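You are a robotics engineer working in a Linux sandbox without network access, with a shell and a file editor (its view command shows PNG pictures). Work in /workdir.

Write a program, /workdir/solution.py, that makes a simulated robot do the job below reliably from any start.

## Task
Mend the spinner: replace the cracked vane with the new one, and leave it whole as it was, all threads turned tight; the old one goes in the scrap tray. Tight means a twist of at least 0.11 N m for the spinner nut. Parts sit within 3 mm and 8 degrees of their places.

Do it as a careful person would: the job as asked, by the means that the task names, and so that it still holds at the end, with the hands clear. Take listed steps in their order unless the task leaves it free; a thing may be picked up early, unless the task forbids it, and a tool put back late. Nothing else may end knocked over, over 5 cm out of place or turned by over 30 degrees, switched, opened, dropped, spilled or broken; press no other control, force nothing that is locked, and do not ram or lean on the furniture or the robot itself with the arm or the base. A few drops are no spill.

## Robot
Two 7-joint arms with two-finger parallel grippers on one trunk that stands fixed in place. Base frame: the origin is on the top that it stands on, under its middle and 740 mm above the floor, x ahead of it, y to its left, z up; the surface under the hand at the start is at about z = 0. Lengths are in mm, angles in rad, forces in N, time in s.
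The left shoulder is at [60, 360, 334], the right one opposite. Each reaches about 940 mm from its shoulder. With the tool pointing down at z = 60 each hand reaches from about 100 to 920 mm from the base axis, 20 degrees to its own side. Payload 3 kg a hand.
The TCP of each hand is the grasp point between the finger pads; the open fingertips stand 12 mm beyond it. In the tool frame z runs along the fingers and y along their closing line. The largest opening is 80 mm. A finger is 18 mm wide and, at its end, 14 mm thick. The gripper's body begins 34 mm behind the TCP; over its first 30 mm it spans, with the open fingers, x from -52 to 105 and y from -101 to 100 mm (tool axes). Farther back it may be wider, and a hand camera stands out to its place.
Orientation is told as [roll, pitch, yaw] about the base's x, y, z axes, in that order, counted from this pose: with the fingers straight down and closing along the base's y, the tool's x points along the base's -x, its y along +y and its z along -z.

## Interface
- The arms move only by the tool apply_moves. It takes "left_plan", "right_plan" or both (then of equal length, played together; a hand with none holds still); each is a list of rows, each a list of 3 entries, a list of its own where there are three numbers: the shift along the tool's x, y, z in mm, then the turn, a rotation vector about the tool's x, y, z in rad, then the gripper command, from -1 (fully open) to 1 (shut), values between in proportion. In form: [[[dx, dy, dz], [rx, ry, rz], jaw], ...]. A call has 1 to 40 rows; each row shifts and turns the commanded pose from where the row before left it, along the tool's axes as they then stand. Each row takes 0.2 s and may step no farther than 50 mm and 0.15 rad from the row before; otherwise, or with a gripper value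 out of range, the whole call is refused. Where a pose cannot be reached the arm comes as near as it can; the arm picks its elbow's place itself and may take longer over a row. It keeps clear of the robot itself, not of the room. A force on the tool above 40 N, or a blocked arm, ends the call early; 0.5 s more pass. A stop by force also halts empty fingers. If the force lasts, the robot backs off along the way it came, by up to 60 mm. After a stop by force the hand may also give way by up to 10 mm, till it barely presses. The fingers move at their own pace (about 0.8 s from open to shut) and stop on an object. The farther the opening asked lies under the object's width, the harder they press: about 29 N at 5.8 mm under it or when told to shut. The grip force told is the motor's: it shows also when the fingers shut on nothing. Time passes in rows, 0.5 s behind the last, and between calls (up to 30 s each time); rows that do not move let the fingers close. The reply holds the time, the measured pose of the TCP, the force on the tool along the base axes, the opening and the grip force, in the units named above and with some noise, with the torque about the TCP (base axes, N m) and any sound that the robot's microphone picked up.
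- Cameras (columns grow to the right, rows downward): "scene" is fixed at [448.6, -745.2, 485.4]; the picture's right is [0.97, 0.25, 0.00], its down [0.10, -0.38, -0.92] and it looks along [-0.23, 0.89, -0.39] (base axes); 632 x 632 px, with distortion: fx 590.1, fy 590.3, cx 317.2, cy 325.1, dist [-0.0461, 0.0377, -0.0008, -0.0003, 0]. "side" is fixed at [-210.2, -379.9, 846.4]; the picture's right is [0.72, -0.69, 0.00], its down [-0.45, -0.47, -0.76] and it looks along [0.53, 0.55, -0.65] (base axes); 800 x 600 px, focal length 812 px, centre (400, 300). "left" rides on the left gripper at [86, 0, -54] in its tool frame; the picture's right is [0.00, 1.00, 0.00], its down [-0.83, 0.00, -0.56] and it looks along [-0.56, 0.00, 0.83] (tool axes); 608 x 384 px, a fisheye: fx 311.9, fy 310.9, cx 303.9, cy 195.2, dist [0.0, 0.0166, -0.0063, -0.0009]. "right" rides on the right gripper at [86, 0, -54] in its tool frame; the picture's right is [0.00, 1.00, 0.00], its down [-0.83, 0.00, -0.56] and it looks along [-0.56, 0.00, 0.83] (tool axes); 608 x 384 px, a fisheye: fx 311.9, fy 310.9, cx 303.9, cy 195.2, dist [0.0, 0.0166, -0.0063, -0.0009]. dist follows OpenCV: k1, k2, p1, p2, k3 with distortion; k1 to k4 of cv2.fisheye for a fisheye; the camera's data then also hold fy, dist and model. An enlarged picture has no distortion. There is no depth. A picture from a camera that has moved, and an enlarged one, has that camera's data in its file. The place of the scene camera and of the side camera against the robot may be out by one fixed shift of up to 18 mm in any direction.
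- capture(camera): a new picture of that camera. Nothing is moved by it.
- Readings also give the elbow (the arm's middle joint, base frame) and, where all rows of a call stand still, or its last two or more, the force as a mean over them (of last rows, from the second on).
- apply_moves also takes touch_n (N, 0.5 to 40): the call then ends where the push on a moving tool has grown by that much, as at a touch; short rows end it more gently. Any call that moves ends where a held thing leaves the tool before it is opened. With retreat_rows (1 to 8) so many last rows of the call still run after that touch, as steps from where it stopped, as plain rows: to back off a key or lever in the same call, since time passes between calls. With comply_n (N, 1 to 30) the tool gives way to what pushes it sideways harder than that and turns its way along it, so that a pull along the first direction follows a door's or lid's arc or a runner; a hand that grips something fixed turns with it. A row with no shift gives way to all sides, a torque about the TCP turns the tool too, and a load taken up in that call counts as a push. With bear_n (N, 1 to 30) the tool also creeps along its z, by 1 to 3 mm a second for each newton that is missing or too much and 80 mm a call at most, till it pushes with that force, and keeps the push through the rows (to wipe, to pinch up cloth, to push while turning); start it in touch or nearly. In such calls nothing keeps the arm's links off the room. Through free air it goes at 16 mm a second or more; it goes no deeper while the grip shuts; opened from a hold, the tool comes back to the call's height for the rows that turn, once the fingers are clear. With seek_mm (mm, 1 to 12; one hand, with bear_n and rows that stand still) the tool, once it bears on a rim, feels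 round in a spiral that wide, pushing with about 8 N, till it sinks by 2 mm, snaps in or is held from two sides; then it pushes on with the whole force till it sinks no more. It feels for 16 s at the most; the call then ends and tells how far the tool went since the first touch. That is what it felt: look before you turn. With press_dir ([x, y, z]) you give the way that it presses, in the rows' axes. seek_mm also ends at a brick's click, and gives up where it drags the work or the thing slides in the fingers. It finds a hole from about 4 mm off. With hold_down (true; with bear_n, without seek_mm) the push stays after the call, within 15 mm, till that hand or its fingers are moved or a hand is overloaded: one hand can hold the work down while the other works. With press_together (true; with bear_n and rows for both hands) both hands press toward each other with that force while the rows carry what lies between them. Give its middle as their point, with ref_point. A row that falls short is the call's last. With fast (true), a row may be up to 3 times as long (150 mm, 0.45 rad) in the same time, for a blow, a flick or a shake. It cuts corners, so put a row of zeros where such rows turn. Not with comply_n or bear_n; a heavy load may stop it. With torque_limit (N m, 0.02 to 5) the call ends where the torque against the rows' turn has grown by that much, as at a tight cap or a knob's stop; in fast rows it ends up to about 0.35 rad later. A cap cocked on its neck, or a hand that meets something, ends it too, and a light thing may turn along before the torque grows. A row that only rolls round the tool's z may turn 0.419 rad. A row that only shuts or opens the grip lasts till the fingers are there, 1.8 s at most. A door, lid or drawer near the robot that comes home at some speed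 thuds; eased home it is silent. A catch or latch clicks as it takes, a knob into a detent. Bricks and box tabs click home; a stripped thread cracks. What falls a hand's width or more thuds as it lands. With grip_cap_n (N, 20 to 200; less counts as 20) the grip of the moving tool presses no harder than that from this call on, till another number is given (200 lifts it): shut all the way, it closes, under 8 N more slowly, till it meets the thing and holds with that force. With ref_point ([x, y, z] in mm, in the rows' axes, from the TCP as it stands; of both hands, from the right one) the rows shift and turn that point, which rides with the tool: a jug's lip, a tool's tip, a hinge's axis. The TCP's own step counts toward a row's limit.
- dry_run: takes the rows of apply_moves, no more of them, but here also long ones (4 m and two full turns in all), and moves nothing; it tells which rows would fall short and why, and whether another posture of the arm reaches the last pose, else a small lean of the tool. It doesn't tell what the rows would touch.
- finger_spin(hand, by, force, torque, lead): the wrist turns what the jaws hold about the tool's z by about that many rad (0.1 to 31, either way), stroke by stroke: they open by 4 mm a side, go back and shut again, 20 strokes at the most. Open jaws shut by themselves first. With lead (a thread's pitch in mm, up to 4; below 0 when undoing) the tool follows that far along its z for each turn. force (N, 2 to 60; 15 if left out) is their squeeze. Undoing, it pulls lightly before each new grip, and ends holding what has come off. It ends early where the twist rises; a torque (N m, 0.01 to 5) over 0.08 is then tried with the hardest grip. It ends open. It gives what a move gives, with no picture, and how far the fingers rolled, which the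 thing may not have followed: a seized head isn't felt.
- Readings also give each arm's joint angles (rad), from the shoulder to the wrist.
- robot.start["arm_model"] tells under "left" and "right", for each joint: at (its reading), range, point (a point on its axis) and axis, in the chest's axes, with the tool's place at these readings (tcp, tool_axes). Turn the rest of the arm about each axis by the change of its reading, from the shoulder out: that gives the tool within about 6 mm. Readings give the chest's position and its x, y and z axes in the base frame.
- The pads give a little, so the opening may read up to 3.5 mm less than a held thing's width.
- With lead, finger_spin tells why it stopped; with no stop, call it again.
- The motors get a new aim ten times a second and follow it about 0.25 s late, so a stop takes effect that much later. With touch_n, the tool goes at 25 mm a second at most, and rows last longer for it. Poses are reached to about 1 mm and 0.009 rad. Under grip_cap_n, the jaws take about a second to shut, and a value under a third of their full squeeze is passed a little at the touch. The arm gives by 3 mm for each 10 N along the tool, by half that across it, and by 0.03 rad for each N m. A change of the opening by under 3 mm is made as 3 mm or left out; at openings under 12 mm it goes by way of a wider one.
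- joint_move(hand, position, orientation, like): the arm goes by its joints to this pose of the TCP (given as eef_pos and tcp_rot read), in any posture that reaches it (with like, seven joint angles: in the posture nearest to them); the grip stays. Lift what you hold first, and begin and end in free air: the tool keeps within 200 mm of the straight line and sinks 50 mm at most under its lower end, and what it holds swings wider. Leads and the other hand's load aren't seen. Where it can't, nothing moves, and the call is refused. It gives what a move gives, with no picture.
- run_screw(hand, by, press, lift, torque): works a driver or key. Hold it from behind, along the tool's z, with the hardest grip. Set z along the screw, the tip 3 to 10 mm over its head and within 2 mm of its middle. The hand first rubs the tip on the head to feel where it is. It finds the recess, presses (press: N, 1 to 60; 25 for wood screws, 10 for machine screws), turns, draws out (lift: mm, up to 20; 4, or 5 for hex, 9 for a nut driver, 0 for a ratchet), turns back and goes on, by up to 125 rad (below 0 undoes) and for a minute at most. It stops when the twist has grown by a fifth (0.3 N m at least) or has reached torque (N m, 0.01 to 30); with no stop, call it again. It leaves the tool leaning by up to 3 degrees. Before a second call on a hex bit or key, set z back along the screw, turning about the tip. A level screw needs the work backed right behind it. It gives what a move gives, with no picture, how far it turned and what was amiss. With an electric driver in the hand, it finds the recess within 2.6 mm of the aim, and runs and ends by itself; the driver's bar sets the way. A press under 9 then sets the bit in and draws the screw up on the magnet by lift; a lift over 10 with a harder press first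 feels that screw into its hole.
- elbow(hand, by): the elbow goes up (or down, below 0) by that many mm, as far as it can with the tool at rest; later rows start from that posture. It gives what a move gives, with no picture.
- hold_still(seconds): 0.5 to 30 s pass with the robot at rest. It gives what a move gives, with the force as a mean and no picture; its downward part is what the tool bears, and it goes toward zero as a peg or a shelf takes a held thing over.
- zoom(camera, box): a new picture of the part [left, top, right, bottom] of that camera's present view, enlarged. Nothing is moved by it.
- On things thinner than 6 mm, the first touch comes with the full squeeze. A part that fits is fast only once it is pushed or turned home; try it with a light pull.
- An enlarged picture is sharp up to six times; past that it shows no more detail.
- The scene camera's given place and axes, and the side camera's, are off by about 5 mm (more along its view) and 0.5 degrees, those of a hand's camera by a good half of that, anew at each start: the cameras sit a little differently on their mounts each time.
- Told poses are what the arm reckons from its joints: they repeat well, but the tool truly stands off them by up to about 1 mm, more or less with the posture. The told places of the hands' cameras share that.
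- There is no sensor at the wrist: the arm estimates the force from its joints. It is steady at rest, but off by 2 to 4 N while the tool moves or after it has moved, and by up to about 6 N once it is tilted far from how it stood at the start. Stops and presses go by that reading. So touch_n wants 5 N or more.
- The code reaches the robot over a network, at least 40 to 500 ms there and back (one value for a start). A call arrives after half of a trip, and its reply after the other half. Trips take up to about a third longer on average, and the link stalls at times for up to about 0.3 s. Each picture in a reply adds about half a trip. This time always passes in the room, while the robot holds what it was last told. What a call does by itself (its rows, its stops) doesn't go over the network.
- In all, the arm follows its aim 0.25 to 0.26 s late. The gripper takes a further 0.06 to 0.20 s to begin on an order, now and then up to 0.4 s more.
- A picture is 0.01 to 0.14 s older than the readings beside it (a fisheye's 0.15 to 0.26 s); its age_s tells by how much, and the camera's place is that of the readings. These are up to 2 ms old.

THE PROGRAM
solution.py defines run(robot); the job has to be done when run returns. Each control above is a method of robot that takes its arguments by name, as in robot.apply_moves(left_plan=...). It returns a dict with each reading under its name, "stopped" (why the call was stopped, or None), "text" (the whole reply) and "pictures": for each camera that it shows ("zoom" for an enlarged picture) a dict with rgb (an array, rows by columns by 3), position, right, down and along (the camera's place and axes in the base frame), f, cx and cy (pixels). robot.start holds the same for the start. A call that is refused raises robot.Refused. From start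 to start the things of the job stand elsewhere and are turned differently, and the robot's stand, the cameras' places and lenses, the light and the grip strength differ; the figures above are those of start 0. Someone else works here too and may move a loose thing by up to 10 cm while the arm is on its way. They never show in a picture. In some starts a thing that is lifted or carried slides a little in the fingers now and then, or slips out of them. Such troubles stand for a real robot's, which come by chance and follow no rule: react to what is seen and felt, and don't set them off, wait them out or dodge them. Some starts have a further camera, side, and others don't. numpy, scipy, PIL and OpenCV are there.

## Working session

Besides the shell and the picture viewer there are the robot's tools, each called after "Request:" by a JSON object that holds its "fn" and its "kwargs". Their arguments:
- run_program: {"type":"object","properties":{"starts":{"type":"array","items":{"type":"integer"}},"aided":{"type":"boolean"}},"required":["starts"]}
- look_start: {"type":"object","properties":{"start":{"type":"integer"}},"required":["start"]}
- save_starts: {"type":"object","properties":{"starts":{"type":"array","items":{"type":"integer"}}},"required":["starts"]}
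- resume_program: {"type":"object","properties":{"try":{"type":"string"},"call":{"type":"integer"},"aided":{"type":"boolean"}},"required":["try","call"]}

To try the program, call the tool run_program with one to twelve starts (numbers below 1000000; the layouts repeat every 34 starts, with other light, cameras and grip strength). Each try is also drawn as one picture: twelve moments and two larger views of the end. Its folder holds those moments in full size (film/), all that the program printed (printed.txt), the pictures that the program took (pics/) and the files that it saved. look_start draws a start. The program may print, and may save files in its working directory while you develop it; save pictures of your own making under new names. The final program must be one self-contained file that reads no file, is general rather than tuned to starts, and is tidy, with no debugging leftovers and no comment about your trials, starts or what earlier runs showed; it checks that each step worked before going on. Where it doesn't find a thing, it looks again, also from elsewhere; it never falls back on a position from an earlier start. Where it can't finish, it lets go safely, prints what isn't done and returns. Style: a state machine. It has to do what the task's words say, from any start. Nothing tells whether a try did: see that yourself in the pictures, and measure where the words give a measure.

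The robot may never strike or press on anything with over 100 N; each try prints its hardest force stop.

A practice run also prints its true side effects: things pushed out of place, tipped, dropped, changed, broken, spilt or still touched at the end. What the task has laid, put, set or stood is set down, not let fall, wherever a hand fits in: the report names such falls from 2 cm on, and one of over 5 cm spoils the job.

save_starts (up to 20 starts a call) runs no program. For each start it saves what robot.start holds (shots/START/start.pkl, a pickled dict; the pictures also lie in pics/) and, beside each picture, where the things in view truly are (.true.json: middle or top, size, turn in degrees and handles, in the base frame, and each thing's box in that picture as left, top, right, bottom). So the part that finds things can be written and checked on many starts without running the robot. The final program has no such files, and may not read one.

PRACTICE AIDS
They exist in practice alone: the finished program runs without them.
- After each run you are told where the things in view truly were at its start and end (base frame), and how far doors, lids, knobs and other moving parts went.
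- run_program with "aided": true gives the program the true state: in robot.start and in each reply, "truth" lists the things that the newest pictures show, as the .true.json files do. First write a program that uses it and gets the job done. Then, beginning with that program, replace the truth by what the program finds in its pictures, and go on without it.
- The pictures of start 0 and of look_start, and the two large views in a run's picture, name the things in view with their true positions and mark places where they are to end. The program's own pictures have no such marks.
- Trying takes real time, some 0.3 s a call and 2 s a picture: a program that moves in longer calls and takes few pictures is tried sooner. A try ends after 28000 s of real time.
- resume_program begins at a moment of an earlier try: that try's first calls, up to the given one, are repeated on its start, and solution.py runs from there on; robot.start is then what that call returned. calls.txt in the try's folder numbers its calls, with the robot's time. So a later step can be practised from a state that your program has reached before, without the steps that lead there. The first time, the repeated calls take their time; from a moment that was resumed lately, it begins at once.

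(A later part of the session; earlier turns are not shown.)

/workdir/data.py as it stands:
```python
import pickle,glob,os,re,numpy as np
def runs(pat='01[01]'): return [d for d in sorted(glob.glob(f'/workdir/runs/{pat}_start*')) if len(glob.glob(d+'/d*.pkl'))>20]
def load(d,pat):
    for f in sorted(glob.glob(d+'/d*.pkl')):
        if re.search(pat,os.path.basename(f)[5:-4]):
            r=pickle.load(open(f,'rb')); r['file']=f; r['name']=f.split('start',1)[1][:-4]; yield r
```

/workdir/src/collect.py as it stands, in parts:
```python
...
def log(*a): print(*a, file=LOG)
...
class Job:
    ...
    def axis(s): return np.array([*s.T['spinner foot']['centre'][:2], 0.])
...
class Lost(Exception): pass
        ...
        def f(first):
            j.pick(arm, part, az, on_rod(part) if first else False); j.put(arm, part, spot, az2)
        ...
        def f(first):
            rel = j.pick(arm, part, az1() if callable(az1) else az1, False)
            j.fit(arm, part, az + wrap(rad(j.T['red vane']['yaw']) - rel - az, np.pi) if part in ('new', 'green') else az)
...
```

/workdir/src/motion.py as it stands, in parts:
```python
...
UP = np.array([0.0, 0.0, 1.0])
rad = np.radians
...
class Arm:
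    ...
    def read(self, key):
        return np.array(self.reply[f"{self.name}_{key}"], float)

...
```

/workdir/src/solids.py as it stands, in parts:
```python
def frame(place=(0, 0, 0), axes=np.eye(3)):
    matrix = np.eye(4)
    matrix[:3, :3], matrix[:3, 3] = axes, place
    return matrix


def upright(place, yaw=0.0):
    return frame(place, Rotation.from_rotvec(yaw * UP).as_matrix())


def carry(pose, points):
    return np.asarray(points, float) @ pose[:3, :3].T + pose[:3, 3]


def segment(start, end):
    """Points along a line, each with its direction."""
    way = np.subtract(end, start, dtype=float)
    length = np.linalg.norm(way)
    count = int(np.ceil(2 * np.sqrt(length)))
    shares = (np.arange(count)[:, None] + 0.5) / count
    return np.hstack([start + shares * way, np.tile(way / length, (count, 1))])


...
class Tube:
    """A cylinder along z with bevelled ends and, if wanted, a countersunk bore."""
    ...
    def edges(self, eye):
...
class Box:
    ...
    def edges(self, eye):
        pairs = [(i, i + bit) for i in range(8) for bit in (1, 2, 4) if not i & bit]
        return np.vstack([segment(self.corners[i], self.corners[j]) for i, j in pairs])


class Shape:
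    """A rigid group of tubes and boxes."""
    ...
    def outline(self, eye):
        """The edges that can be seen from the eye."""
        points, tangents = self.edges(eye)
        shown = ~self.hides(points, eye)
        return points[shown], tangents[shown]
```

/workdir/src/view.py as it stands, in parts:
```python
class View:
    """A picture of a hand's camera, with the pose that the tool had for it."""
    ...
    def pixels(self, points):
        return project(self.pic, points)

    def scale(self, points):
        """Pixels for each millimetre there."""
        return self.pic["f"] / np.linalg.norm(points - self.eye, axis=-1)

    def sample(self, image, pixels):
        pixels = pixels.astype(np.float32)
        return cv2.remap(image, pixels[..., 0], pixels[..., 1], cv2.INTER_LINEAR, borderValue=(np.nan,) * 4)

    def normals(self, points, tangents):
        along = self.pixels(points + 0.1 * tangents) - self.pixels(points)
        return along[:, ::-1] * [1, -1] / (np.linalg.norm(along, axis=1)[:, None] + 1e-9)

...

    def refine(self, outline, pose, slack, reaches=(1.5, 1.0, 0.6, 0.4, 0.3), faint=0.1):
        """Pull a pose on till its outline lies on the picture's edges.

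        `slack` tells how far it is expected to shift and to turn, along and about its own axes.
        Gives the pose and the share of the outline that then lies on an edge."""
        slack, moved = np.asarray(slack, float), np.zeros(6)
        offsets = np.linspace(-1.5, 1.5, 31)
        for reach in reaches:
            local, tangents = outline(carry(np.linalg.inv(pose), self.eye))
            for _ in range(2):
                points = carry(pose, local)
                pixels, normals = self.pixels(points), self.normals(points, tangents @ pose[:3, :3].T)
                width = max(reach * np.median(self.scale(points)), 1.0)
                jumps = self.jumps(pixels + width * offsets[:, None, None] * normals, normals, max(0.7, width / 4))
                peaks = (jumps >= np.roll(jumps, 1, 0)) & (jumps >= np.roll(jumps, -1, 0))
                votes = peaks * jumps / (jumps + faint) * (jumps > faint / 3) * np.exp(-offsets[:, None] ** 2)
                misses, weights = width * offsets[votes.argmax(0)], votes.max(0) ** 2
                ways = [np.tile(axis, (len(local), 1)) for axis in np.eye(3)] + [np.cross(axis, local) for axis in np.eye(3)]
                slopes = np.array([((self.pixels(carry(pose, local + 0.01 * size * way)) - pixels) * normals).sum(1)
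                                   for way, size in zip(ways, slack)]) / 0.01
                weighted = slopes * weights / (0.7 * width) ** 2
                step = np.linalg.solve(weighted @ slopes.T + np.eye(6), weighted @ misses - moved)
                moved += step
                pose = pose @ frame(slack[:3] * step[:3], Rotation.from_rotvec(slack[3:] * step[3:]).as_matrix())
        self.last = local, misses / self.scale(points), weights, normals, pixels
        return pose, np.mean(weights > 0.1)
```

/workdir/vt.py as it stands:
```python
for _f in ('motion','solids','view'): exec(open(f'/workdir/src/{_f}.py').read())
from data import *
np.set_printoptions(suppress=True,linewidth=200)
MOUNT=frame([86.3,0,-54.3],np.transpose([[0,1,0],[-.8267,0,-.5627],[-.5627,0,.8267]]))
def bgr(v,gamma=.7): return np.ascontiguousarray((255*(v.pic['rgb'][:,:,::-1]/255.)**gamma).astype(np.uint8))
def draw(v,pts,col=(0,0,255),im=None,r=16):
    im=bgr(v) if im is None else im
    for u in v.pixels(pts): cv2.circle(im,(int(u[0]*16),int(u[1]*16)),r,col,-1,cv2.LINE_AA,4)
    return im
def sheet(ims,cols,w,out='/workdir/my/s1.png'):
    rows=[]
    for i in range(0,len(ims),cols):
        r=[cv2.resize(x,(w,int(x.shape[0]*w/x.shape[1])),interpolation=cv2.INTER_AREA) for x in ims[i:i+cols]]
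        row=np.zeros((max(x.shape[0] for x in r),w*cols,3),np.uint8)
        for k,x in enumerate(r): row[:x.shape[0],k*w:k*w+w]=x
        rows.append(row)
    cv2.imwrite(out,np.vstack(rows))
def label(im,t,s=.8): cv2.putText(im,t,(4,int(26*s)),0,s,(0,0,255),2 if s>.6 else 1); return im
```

```bash
cd /workdir && python3 - <<'EOF'
s=open('src/view.py').read()
s=s.replace('''    def refine(self''','''    def slide(self, points, tangents, shifts, grain, faint=0.1):
        """The one of these shifts, which lie `grain` apart, that lays an outline best on edges."""
        blur = max(0.7, 0.5 * grain * np.median(self.scale(points)))
        jumps = self.jumps(self.pixels(points + shifts[:, None]), self.normals(points, tangents), blur)
        return shifts[np.argmax((jumps / (jumps + faint)).mean(1))]

    def refine(self''')
open('src/view.py','w').write(s)
s=open('src/solids.py').read()
s=s.replace('''def segment(''','''def lattice(spans, grain):
    """Points `grain` apart that fill the box which reaches that far along each axis."""
    counts = np.ceil(np.divide(spans, grain)).astype(int)
    return grain * (np.indices(2 * counts + 1).reshape(len(counts), -1).T - counts)


def segment(''')
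open('src/solids.py','w').write(s)
EOF
cat >> vt.py <<'EOF'
def pads(z0=-7,z1=7.4,t=8.4,t2=7.6,a=9,a2=9.4):
    E=[([a,42,z1],[a,47,z1]),([a,40+t,4],[a,40+t,z0+1]),([a-2,40+t2,z0],[-a+1,40+t2,z0]),([-a2,46.5,z0],[-a2,41,z0])]
    return np.vstack([segment(np.multiply(p,[1,s,1]),np.multiply(q,[1,s,1])) for s in (-1,1) for p,q in E])
def calib(pic):
    v=View(pic,MOUNT); L=pads(); R=v.tool[:3,:3]
    s=v.slide(carry(v.tool,L[:,:3]),L[:,3:]@R.T,lattice([12,9,12],1)@R.T,1,faint=.5)
    pose,q=v.refine(lambda e:(L[:,:3],L[:,3:]),frame(s)@v.tool,[3,3,3,0,0,0],reaches=(1,.6,.4),faint=.4)
    return -(np.linalg.inv(v.tool)@pose)[:3,3],q
import os,pickle
CAL=pickle.load(open('/workdir/my/cal.pkl','rb')) if os.path.exists('/workdir/my/cal.pkl') else {}
BIAS=np.zeros(3)
def view(r): return View(r['pic'],MOUNT,CAL[os.path.dirname(r['file']),r['arm']]+BIAS)
NAMES=dict(nut=('spinner nut',14),washer=('thrust washer',9),green=('green vane',40),spacer=('vane spacer',14),cracked=('cracked vane',40),new=('new vane',40),red=('red vane',40))
def truth(r,part):
    t=r['truth'][NAMES[part][0]]; return upright(np.array(t['centre'])-NAMES[part][1]/2*UP,rad(t['yaw']))
EOF
cat > t4.py <<'EOF'
from vt import *
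C={}
for d in runs():
  for r in load(d,'^start'):
    s,q=calib(r['pic']); C[d,r['arm']]=s; print(np.r_[s,q].round(2),end=' ')
pickle.dump(C,open('my/cal.pkl','wb')); print(np.mean(list(C.values()),0)); print(r['truth'])
EOF
time python3 t4.py
```

```text
[ 0.04  1.8  -2.41  0.94] [0.12 2.12 0.33 0.96] [ 3.46  0.88 -5.51  0.9 ] [-0.26 -2.45 -0.57  0.88] [ 1.28 -0.42  0.48  1.  ] [ 2.42 -1.73 -7.22  0.88] [-3.67 -3.47  1.08  0.9 ] [ 1.61  0.79 -8.27  0.78] [ 0.33 -3.06 -2.69  0.86] [-5.25  0.19  5.38  0.9 ] [-1.24 -0.57 -0.6   0.9 ] [-1.64 -0.56 -1.52  0.92] [-0.06 -0.26 -1.16  0.8 ] [-3.78  2.13  4.74  0.88] [-5.03 -0.92 -1.89  0.84] [-5.02 -1.96  1.37  0.9 ] [-4.88  0.03  3.39  0.98] [-4.    0.13  3.54  0.88] [-4.82 -2.39  1.2   0.88] [ 1.74  2.12 -3.28  0.88] [-0.   -1.69 -4.23  0.92] [-0.62 -1.23  0.17  0.9 ] [-3.41  0.7   3.8   0.82] [-3.05  3.6   3.56  0.92] [ 0.95 -1.18 -4.88  0.98] [-0.45  1.26  1.35  0.96] [-2.07 -2.63  4.24  0.94] [-2.62 -0.4  -5.14  0.88] [-0.71 -2.55 -3.63  0.88] [ 0.97  1.58 -5.3   0.82] [-5.47  0.82  0.89  0.9 ] [-0.6  -0.87 -1.2   0.98] [-0.33  0.78 -2.29  0.86] [-2.19  0.09 -4.55  0.86] [-1.   0.2 -7.1  0.8] [-0.49  0.1   0.9   0.86] [-1.38209526 -0.25002045 -1.0283936 ]
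{'spinner foot': {'name': 'spinner foot', 'centre': [176.0, 124.0, 108.0], 'size': [120.0, 120.0, 217.0], 'yaw': -113.0, 'tilt': 0, 'foot_top_z': [0.0, 217.0], 'shown': array([ 176.,  124.,  108., -113.,    0.])}, 'red vane': {'name': 'red vane', 'centre': [176.0, 124.0, 62.0], 'size': [142.0, 21.0, 40.0], 'yaw': -113.0, 'tilt': 0, 'foot_top_z': [42.0, 82.0], 'shown': array([ 176.,  124.,   62., -113.,    0.])}, 'low spacer': {'name': 'vane spacer', 'centre': [176.0, 124.0, 89.0], 'size': [18.0, 17.0, 14.0], 'yaw': -113.0, 'tilt': 0, 'foot_top_z': [82.0, 96.0], 'shown': array([ 176.,  124.,   89., -113.,    0.])}, 'new vane': {'name': 'new vane', 'centre': [312.0, 335.0, 29.0], 'size': [142.0, 21.0, 40.0], 'yaw': -89.0, 'tilt': 0, 'foot_top_z': [9.0, 49.0], 'shown': array([312., 335.,  29., -89.,   0.])}, 'vane spacer': {'name': 'vane spacer', 'centre': [176.0, 124.0, 143.0], 'size': [18.0, 17.0, 14.0], 'yaw': -113.0, 'tilt': 0, 'foot_top_z': [136.0, 150.0], 'shown': array([ 176.,  124.,  143., -113.,    0.])}, 'green vane': {'name': 'green vane', 'centre': [176.0, 124.0, 170.0], 'size': [142.0, 21.0, 40.0], 'yaw': -113.0, 'tilt': 0, 'foot_top_z': [150.0, 190.0], 'shown': array([ 176.,  124.,  170., -113.,    0.])}, 'thrust washer': {'name': 'thrust washer', 'centre': [176.0, 124.0, 194.0], 'size': [28.0, 27.0, 9.0], 'yaw': -113.0, 'tilt': 0, 'foot_top_z': [190.0, 199.0], 'shown': array([ 176.,  124.,  194., -113.,    0.])}, 'spinner nut': {'name': 'spinner nut', 'centre': [176.0, 124.0, 208.0], 'size': [26.0, 25.0, 14.0], 'yaw': -113.0, 'tilt': 0, 'foot_top_z': [201.0, 215.0], 'shown': array([ 176.,  124.,  208., -113.,    0.])}, 'cracked vane': {'name': 'cracked vane', 'centre': [176.0, 124.0, 116.0], 'size': [142.0, 21.0, 40.0], 'yaw': -113.0, 'tilt': 0, 'foot_top_z':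 [96.0, 136.0], 'shown': array([ 176.,  124.,  116., -113.,    0.])}, 'scrap tray': {'name': 'scrap', 'top': [319.0, -215.0, 4.0], 'size': [184.0, 144.0], 'yaw': -82.0, 'centre': [319.0, -215.0, 4.0], 'tilt': 0, 'shown': array([ 319., -215.,    4.,  -82.,    0.])}, 'spinner leaflet': {'name': 'spinner leaflet', 'centre': [563.0, 74.0, 133.0], 'size': [420.0, 193.0, 265.0], 'yaw': -89.0, 'tilt': 0, 'foot_top_z': [0.0, 265.0], 'shown': array([563.,  74., 133., -89.,   0.])}, 'vane board': {'name': 'vane board', 'centre': [312.0, 335.0, 12.0], 'size': [220.0, 300.0, 23.0], 'yaw': -89.0, 'tilt': 0, 'foot_top_z': [0.0, 23.0], 'shown': array([312., 335.,  12., -89.,   0.])}}
real	0m2.520s
user	0m2.420s
sys	0m0.321s
```

```bash
cd /workdir && cat > src/models.py <<'EOF'

ACROSS = Rotation.from_rotvec([np.pi / 2, 0, 0]).as_matrix()
VANE = Shape(Tube(10.5, 0, 40, 0.5, 4.6, 1.4),
             *[Box((10.5 * side, 34 * side), (-2, 2), (16, 24)) for side in (-1, 1)],
             *[Tube(19, -2, 2, pose=frame((52 * side, 0, 20), ACROSS)) for side in (-1, 1)])
SPACER = Shape(Tube(8.75, 0, 14, 0.5, 4.6, 1.4))
WASHER = Shape(Tube(13.75, 0, 9, 0.5, 4.6, 1.4))
NUT = Shape(Tube(12.9, 4, 14, 0, 3.1, 0.9), Tube(7, 0, 4, 0, 3.1))
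STAND = Shape(Tube(60, 0, 12), Tube(4, 12, 201), Tube(3, 201, 217, 0.8))
SH = dict(nut=NUT, washer=WASHER, spacer=SPACER, green=VANE, new=VANE, cracked=VANE, red=VANE)
EOF
sed -i "s/'motion','solids','view'/'motion','solids','view','models'/" vt.py
cat > t5.py <<'EOF'
from vt import *
import sys
d=runs()[int(sys.argv[1])]; ims=[]
for tag in sys.argv[2:]:
    r=list(load(d,'^'+tag))[-1]; part=tag.split('_')[-1]; v=view(r); T=truth(r,part)
    pose,q=v.refine(SH[part].outline,T,[2,2,.5,.01,.01,.03])
    print(tag,(r['R'].T@(pose-T)[:3,3]).round(2),round(q,2))
    ims.append(draw(v,carry(pose,v.last[0]),r=20))
sheet(ims,3,608)
EOF
time python3 t5.py 16 at_nut at_washer at_spacer at_new held_new hover_new
```

```text
at_nut [-1.67 -0.11 -0.53] 0.73
at_washer [-0.25  0.82 -1.1 ] 0.91
at_spacer [-0.26 -0.28 -1.28] 0.53
at_new [ 0.01  0.3  -0.92] 0.21
held_new [-0.97  0.54 -0.58] 0.49
hover_new [-0.32  0.55 -0.2 ] 0.37
real	0m0.773s
user	0m0.879s
sys	0m0.064s
```

View /workdir/my/s1.png

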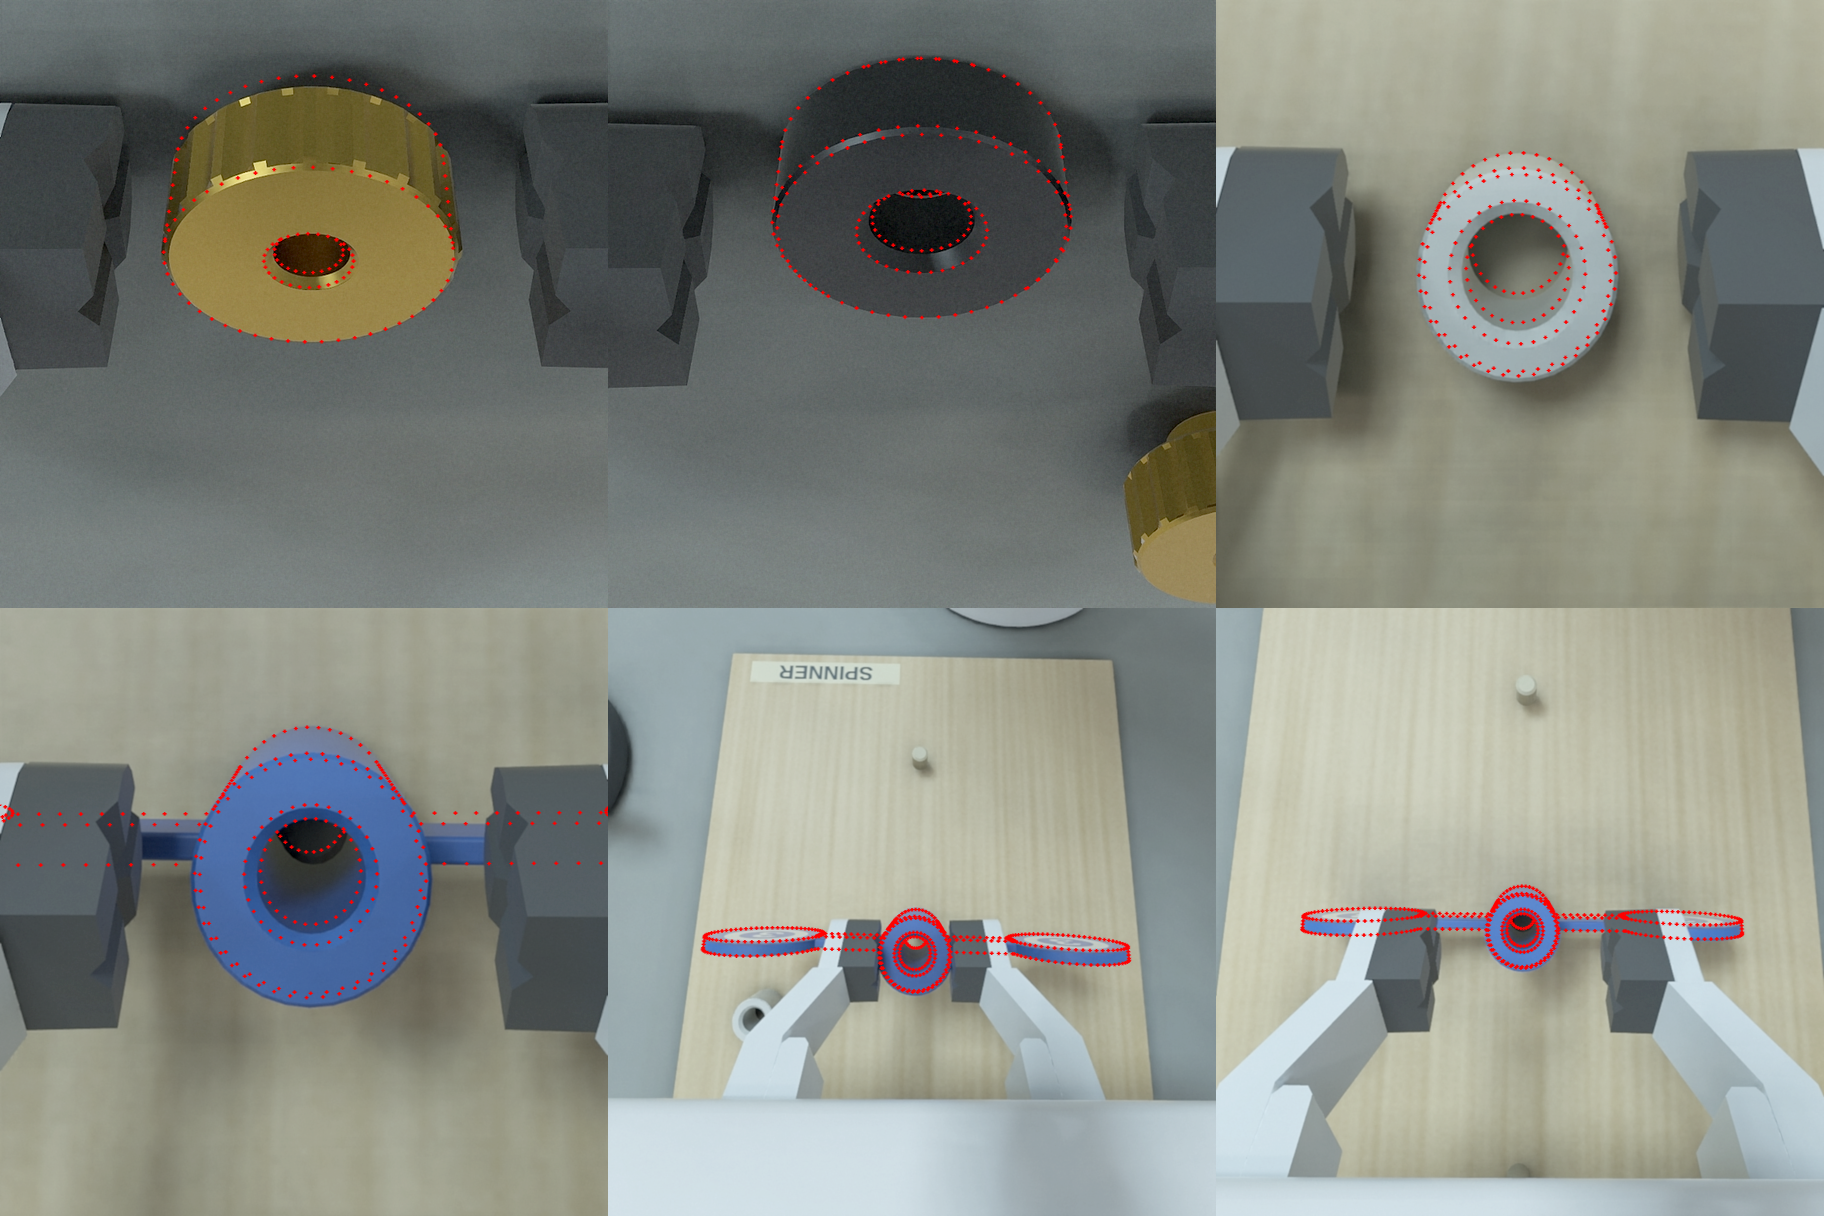

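```bash
cd /workdir && cat > t6.py <<'EOF'
from vt import *
import sys
def vane(R,bev,bore,sink,ay,az,dr,dy,dx):
    return Shape(Tube(R,0,40,bev,bore,sink),*[Box((R*s,(dx-dr+1)*s),(-ay,ay),(20-az,20+az)) for s in(-1,1)],*[Tube(dr,-dy,dy,pose=frame((dx*s,0,20),ACROSS)) for s in(-1,1)])
M=dict(spacer=(lambda R,bev,bore,sink:Shape(Tube(R,0,14,bev,bore,sink)),[8.75,.4,5,.9],'^(at|held|carried)_spacer'),
 washer=(lambda R,bev,bore,sink,h:Shape(Tube(R,0,h,bev,bore,sink)),[13.75,.5,5,.9,9],'^(at|held|hover)_washer'),
 nut=(lambda R,bev,bore,sink,z:Shape(Tube(R,z,14,bev,bore,sink)),[12.8,.4,3.3,.7,4.8],'^(at|held|carried)_nut'),
 new=(vane,[10.5,.4,5,.9,1.5,3.5,19,2,52],'^(at|held|put|aligned)_(new|cracked)'))
part=sys.argv[1]; f,x,pat=M[part]; x=np.array(x,float)
data=[]
for d in runs()[::2]:
    for r in list(load(d,pat))[-3:]:
        v=view(r); p=r['tag'].split('_')[-1]; data.append([v,truth(r,p),cv2.GaussianBlur(v.log,(0,0),1.2)])
def score(x):
    s=f(*x); out=[]
    for v,pose,im in data:
        l,t=s.outline(carry(np.linalg.inv(pose),v.eye)); P=carry(pose,l); px=v.pixels(P); n=v.normals(P,t@pose[:3,:3].T)
        j=np.sqrt((np.nan_to_num(v.sample(im,(px+1.2*n)[None])-v.sample(im,(px-1.2*n)[None]))**2).mean(-1)); out.append((j/(j+.1)).mean())
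    return np.mean(out)
for it,st in enumerate((.15,.1,.07,.05)):
    s=f(*x); qs=[]
    for e in data:
        v,pose=e[:2]
        if it==0:
            l,t=s.outline(carry(np.linalg.inv(pose),v.eye)); pose=frame(v.slide(carry(pose,l),t@pose[:3,:3].T,lattice([2,2,0],.25),.25))@pose
        e[1],q=v.refine(s.outline,pose,[1,1,1,.02,.02,.03],reaches=(.5,.3,.2,.15)); qs.append(q)
    for k in range(len(x)):
        c=[x+np.eye(len(x))[k]*st*m for m in range(-3,4)]; x=max(c,key=score)
    print(part,x.round(2),round(score(x),3),np.round(np.mean(qs),2),flush=True)
EOF
(python3 t6.py spacer; python3 t6.py washer; python3 t6.py nut) & python3 t6.py new; wait
```

```text
spacer [8.75 0.1  5.   1.05] 0.503 0.53
spacer [8.75 0.   5.   1.05] 0.511 0.58
spacer [8.75 0.   5.   1.05] 0.519 0.64
spacer [8.75 0.   5.   1.05] 0.52 0.65
washer [13.75  0.35  5.    1.05  9.  ] 0.566 0.58
washer [13.75  0.35  5.    1.15  9.  ] 0.619 0.76
washer [13.75  0.35  4.93  1.15  9.  ] 0.62 0.78
washer [13.75  0.35  4.93  1.15  9.  ] 0.625 0.79
new [10.8  -0.05  5.15  0.9   1.5   3.95 18.85  1.7  51.85] 0.406 0.32
nut [12.8   0.4   3.45  0.7   4.8 ] 0.55 0.59
nut [12.8   0.4   3.35  0.8   4.8 ] 0.582 0.65
nut [12.8   0.4   3.35  0.8   4.87] 0.595 0.69
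nut [12.8   0.4   3.35  0.8   4.97] 0.602 0.72
new [10.8  -0.05  5.05  1.1   1.5   4.25 18.85  1.7  51.75] 0.442 0.53
new [10.8  -0.05  4.98  1.17  1.43  4.46 18.85  1.7  51.75] 0.445 0.56
new [10.8  -0.05  4.98  1.12  1.43  4.61 18.85  1.7  51.75] 0.445 0.59
```

```bash
cd /workdir && cat > src/models.py <<'EOF'

ACROSS = Rotation.from_rotvec([np.pi / 2, 0, 0]).as_matrix()
VANE = Shape(Tube(10.75, 0, 40, 0.3, 5, 1),
             *[Box((10.5 * side, 34 * side), (-1.5, 1.5), (15.5, 24.5)) for side in (-1, 1)],
             *[Tube(19, -1.6, 1.6, pose=frame((52 * side, 0, 20), ACROSS)) for side in (-1, 1)])
SPACER = Shape(Tube(8.75, 0, 14, 0.3, 5, 1))
WASHER = Shape(Tube(13.75, 0, 9, 0.4, 5, 1))
NUT = Shape(Tube(12.8, 5, 14, 0.4, 3.35, 0.8), Tube(7, 0, 5, 0, 3.35))
STAND = Shape(Tube(60, 0, 12), Tube(4, 12, 201), Tube(3, 201, 217, 0.8))
SH = dict(nut=NUT, washer=WASHER, spacer=SPACER, green=VANE, new=VANE, cracked=VANE, red=VANE)
EOF
cat > t5.py <<'EOF'
from vt import *
import sys
d=runs()[int(sys.argv[1])]; ims=[]
for tag in sys.argv[2:]:
    r=list(load(d,'^'+tag.split(':')[0]))[-1]; part=tag.split('_')[-1]; v=view(r)
    if ':' in tag: s=STAND; T=upright([*r['truth']['spinner foot']['centre'][:2],0])
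    else: s=SH[part]; T=truth(r,part)
    l,t=s.outline(carry(np.linalg.inv(T),v.eye)); pose=frame(v.slide(carry(T,l),t@T[:3,:3].T,lattice([2,2,0],.25),.25))@T
    pose,q=v.refine(s.outline,pose,[2,2,1,.01,.01,.03] if s!=STAND else [2,2,1,.001,.001,0],reaches=(.6,.4,.3,.2))
    print(tag,((pose-T)[:3,3]).round(2),round(q,2))
    ims.append(draw(v,carry(pose,v.last[0]),r=14))
sheet(ims,3,608)
EOF
time python3 t5.py 16 aligned_new beside_new: beside_washer: hover_spacer: beside_green: at_washer:
```

```text
aligned_new [1.79 0.88 1.24] 0.45
beside_new: [1.75 0.15 0.49] 0.35
beside_washer: [ 1.18 -0.08 -0.14] 0.12
hover_spacer: [-2. -2.  0.] 0.0Traceback (most recent call last):
  File "/workdir/t5.py", line 11, in <module>
    ims.append(draw(v,carry(pose,v.last[0]),r=14))
               ~~~~^^^^^^^^^^^^^^^^^^^^^^^^^^^^^^
  File "/workdir/vt.py", line 8, in draw
    for u in v.pixels(pts): cv2.circle(im,(int(u[0]*16),int(u[1]*16)),r,col,-1,cv2.LINE_AA,4)
                            ~~~~~~~~~~^^^^^^^^^^^^^^^^^^^^^^^^^^^^^^^^^^^^^^^^^^^^^^^^^^^^^^^
cv2.error: OpenCV(4.12.0) :-1: error: (-5:Bad argument) in function 'circle'
> Overload resolution failed:
>  - Can't parse 'center'. Sequence item with index 0 has a wrong type
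>  - Can't parse 'center'. Sequence item with index 0 has a wrong type


real	0m0.788s
user	0m0.605s
sys	0m0.095s
```

View /workdir/my/s1.png

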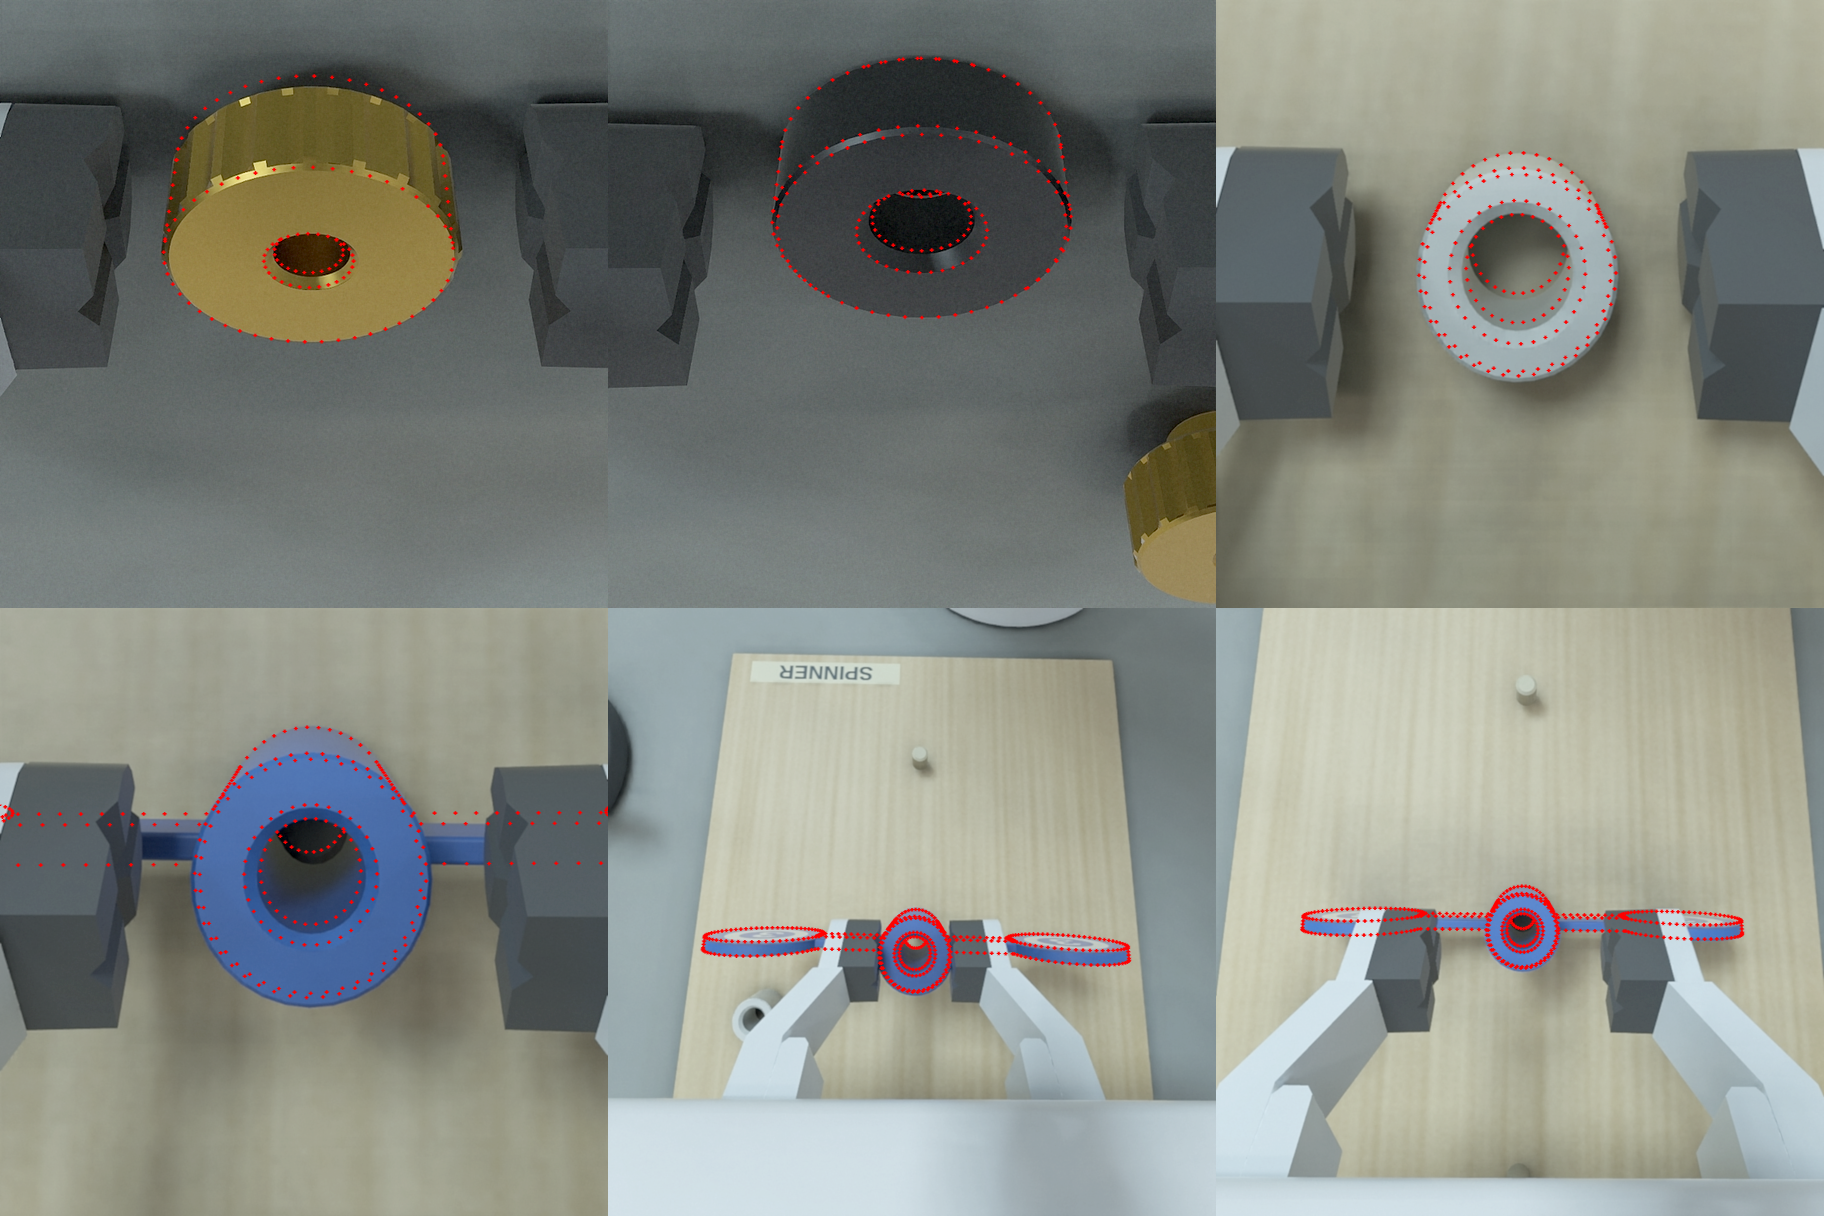

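```bash
cd /workdir && python3 - <<'EOF'
s=open('src/view.py').read()
s=s.replace('''    def normals(self''','''    def shows(self, points):
        pixels = self.pixels(points)
        return ((pixels > 3) & (pixels < np.array(self.log.shape[1::-1]) - 4)).all(-1)

    def outline(self, shape, pose):
        """The edges of a shape that this picture can show, in the shape's axes."""
        points, tangents = shape.outline(carry(np.linalg.inv(pose), self.eye))
        shown = self.shows(carry(pose, points))
        return points[shown], tangents[shown]

    def normals(self''')
s=s.replace("def refine(self, outline, pose","def refine(self, shape, pose").replace("outline(carry(np.linalg.inv(pose), self.eye))\n            for","self.outline(shape, pose)\n            for")
open('src/view.py','w').write(s)
s=open('t5.py').read()
s=s.replace("s.outline(carry(np.linalg.inv(T),v.eye))","v.outline(s,T)").replace("v.refine(s.outline,","v.refine(s,").replace("hover_spacer","x")
s=s.replace("[-1]; part","[0 if 'hover' in tag or 'at_' in tag else -1]; part")
open('t5.py','w').write(s)
EOF
python3 t5.py 16 aligned_new beside_new: beside_washer: hover_spacer: beside_green: at_washer:
```

```text
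aligned_new [1.8  0.87 1.23] 0.77
beside_new: [1.67 0.14 0.59] 0.37
beside_washer: [ 0.99 -0.09  0.08] 0.47
hover_spacer: [ 0.86 -0.06 -1.56] 0.4
beside_green: [ 2.1   0.82 -1.97] 0.5
at_washer: [-0.5   0.23  0.66] 0.55
```

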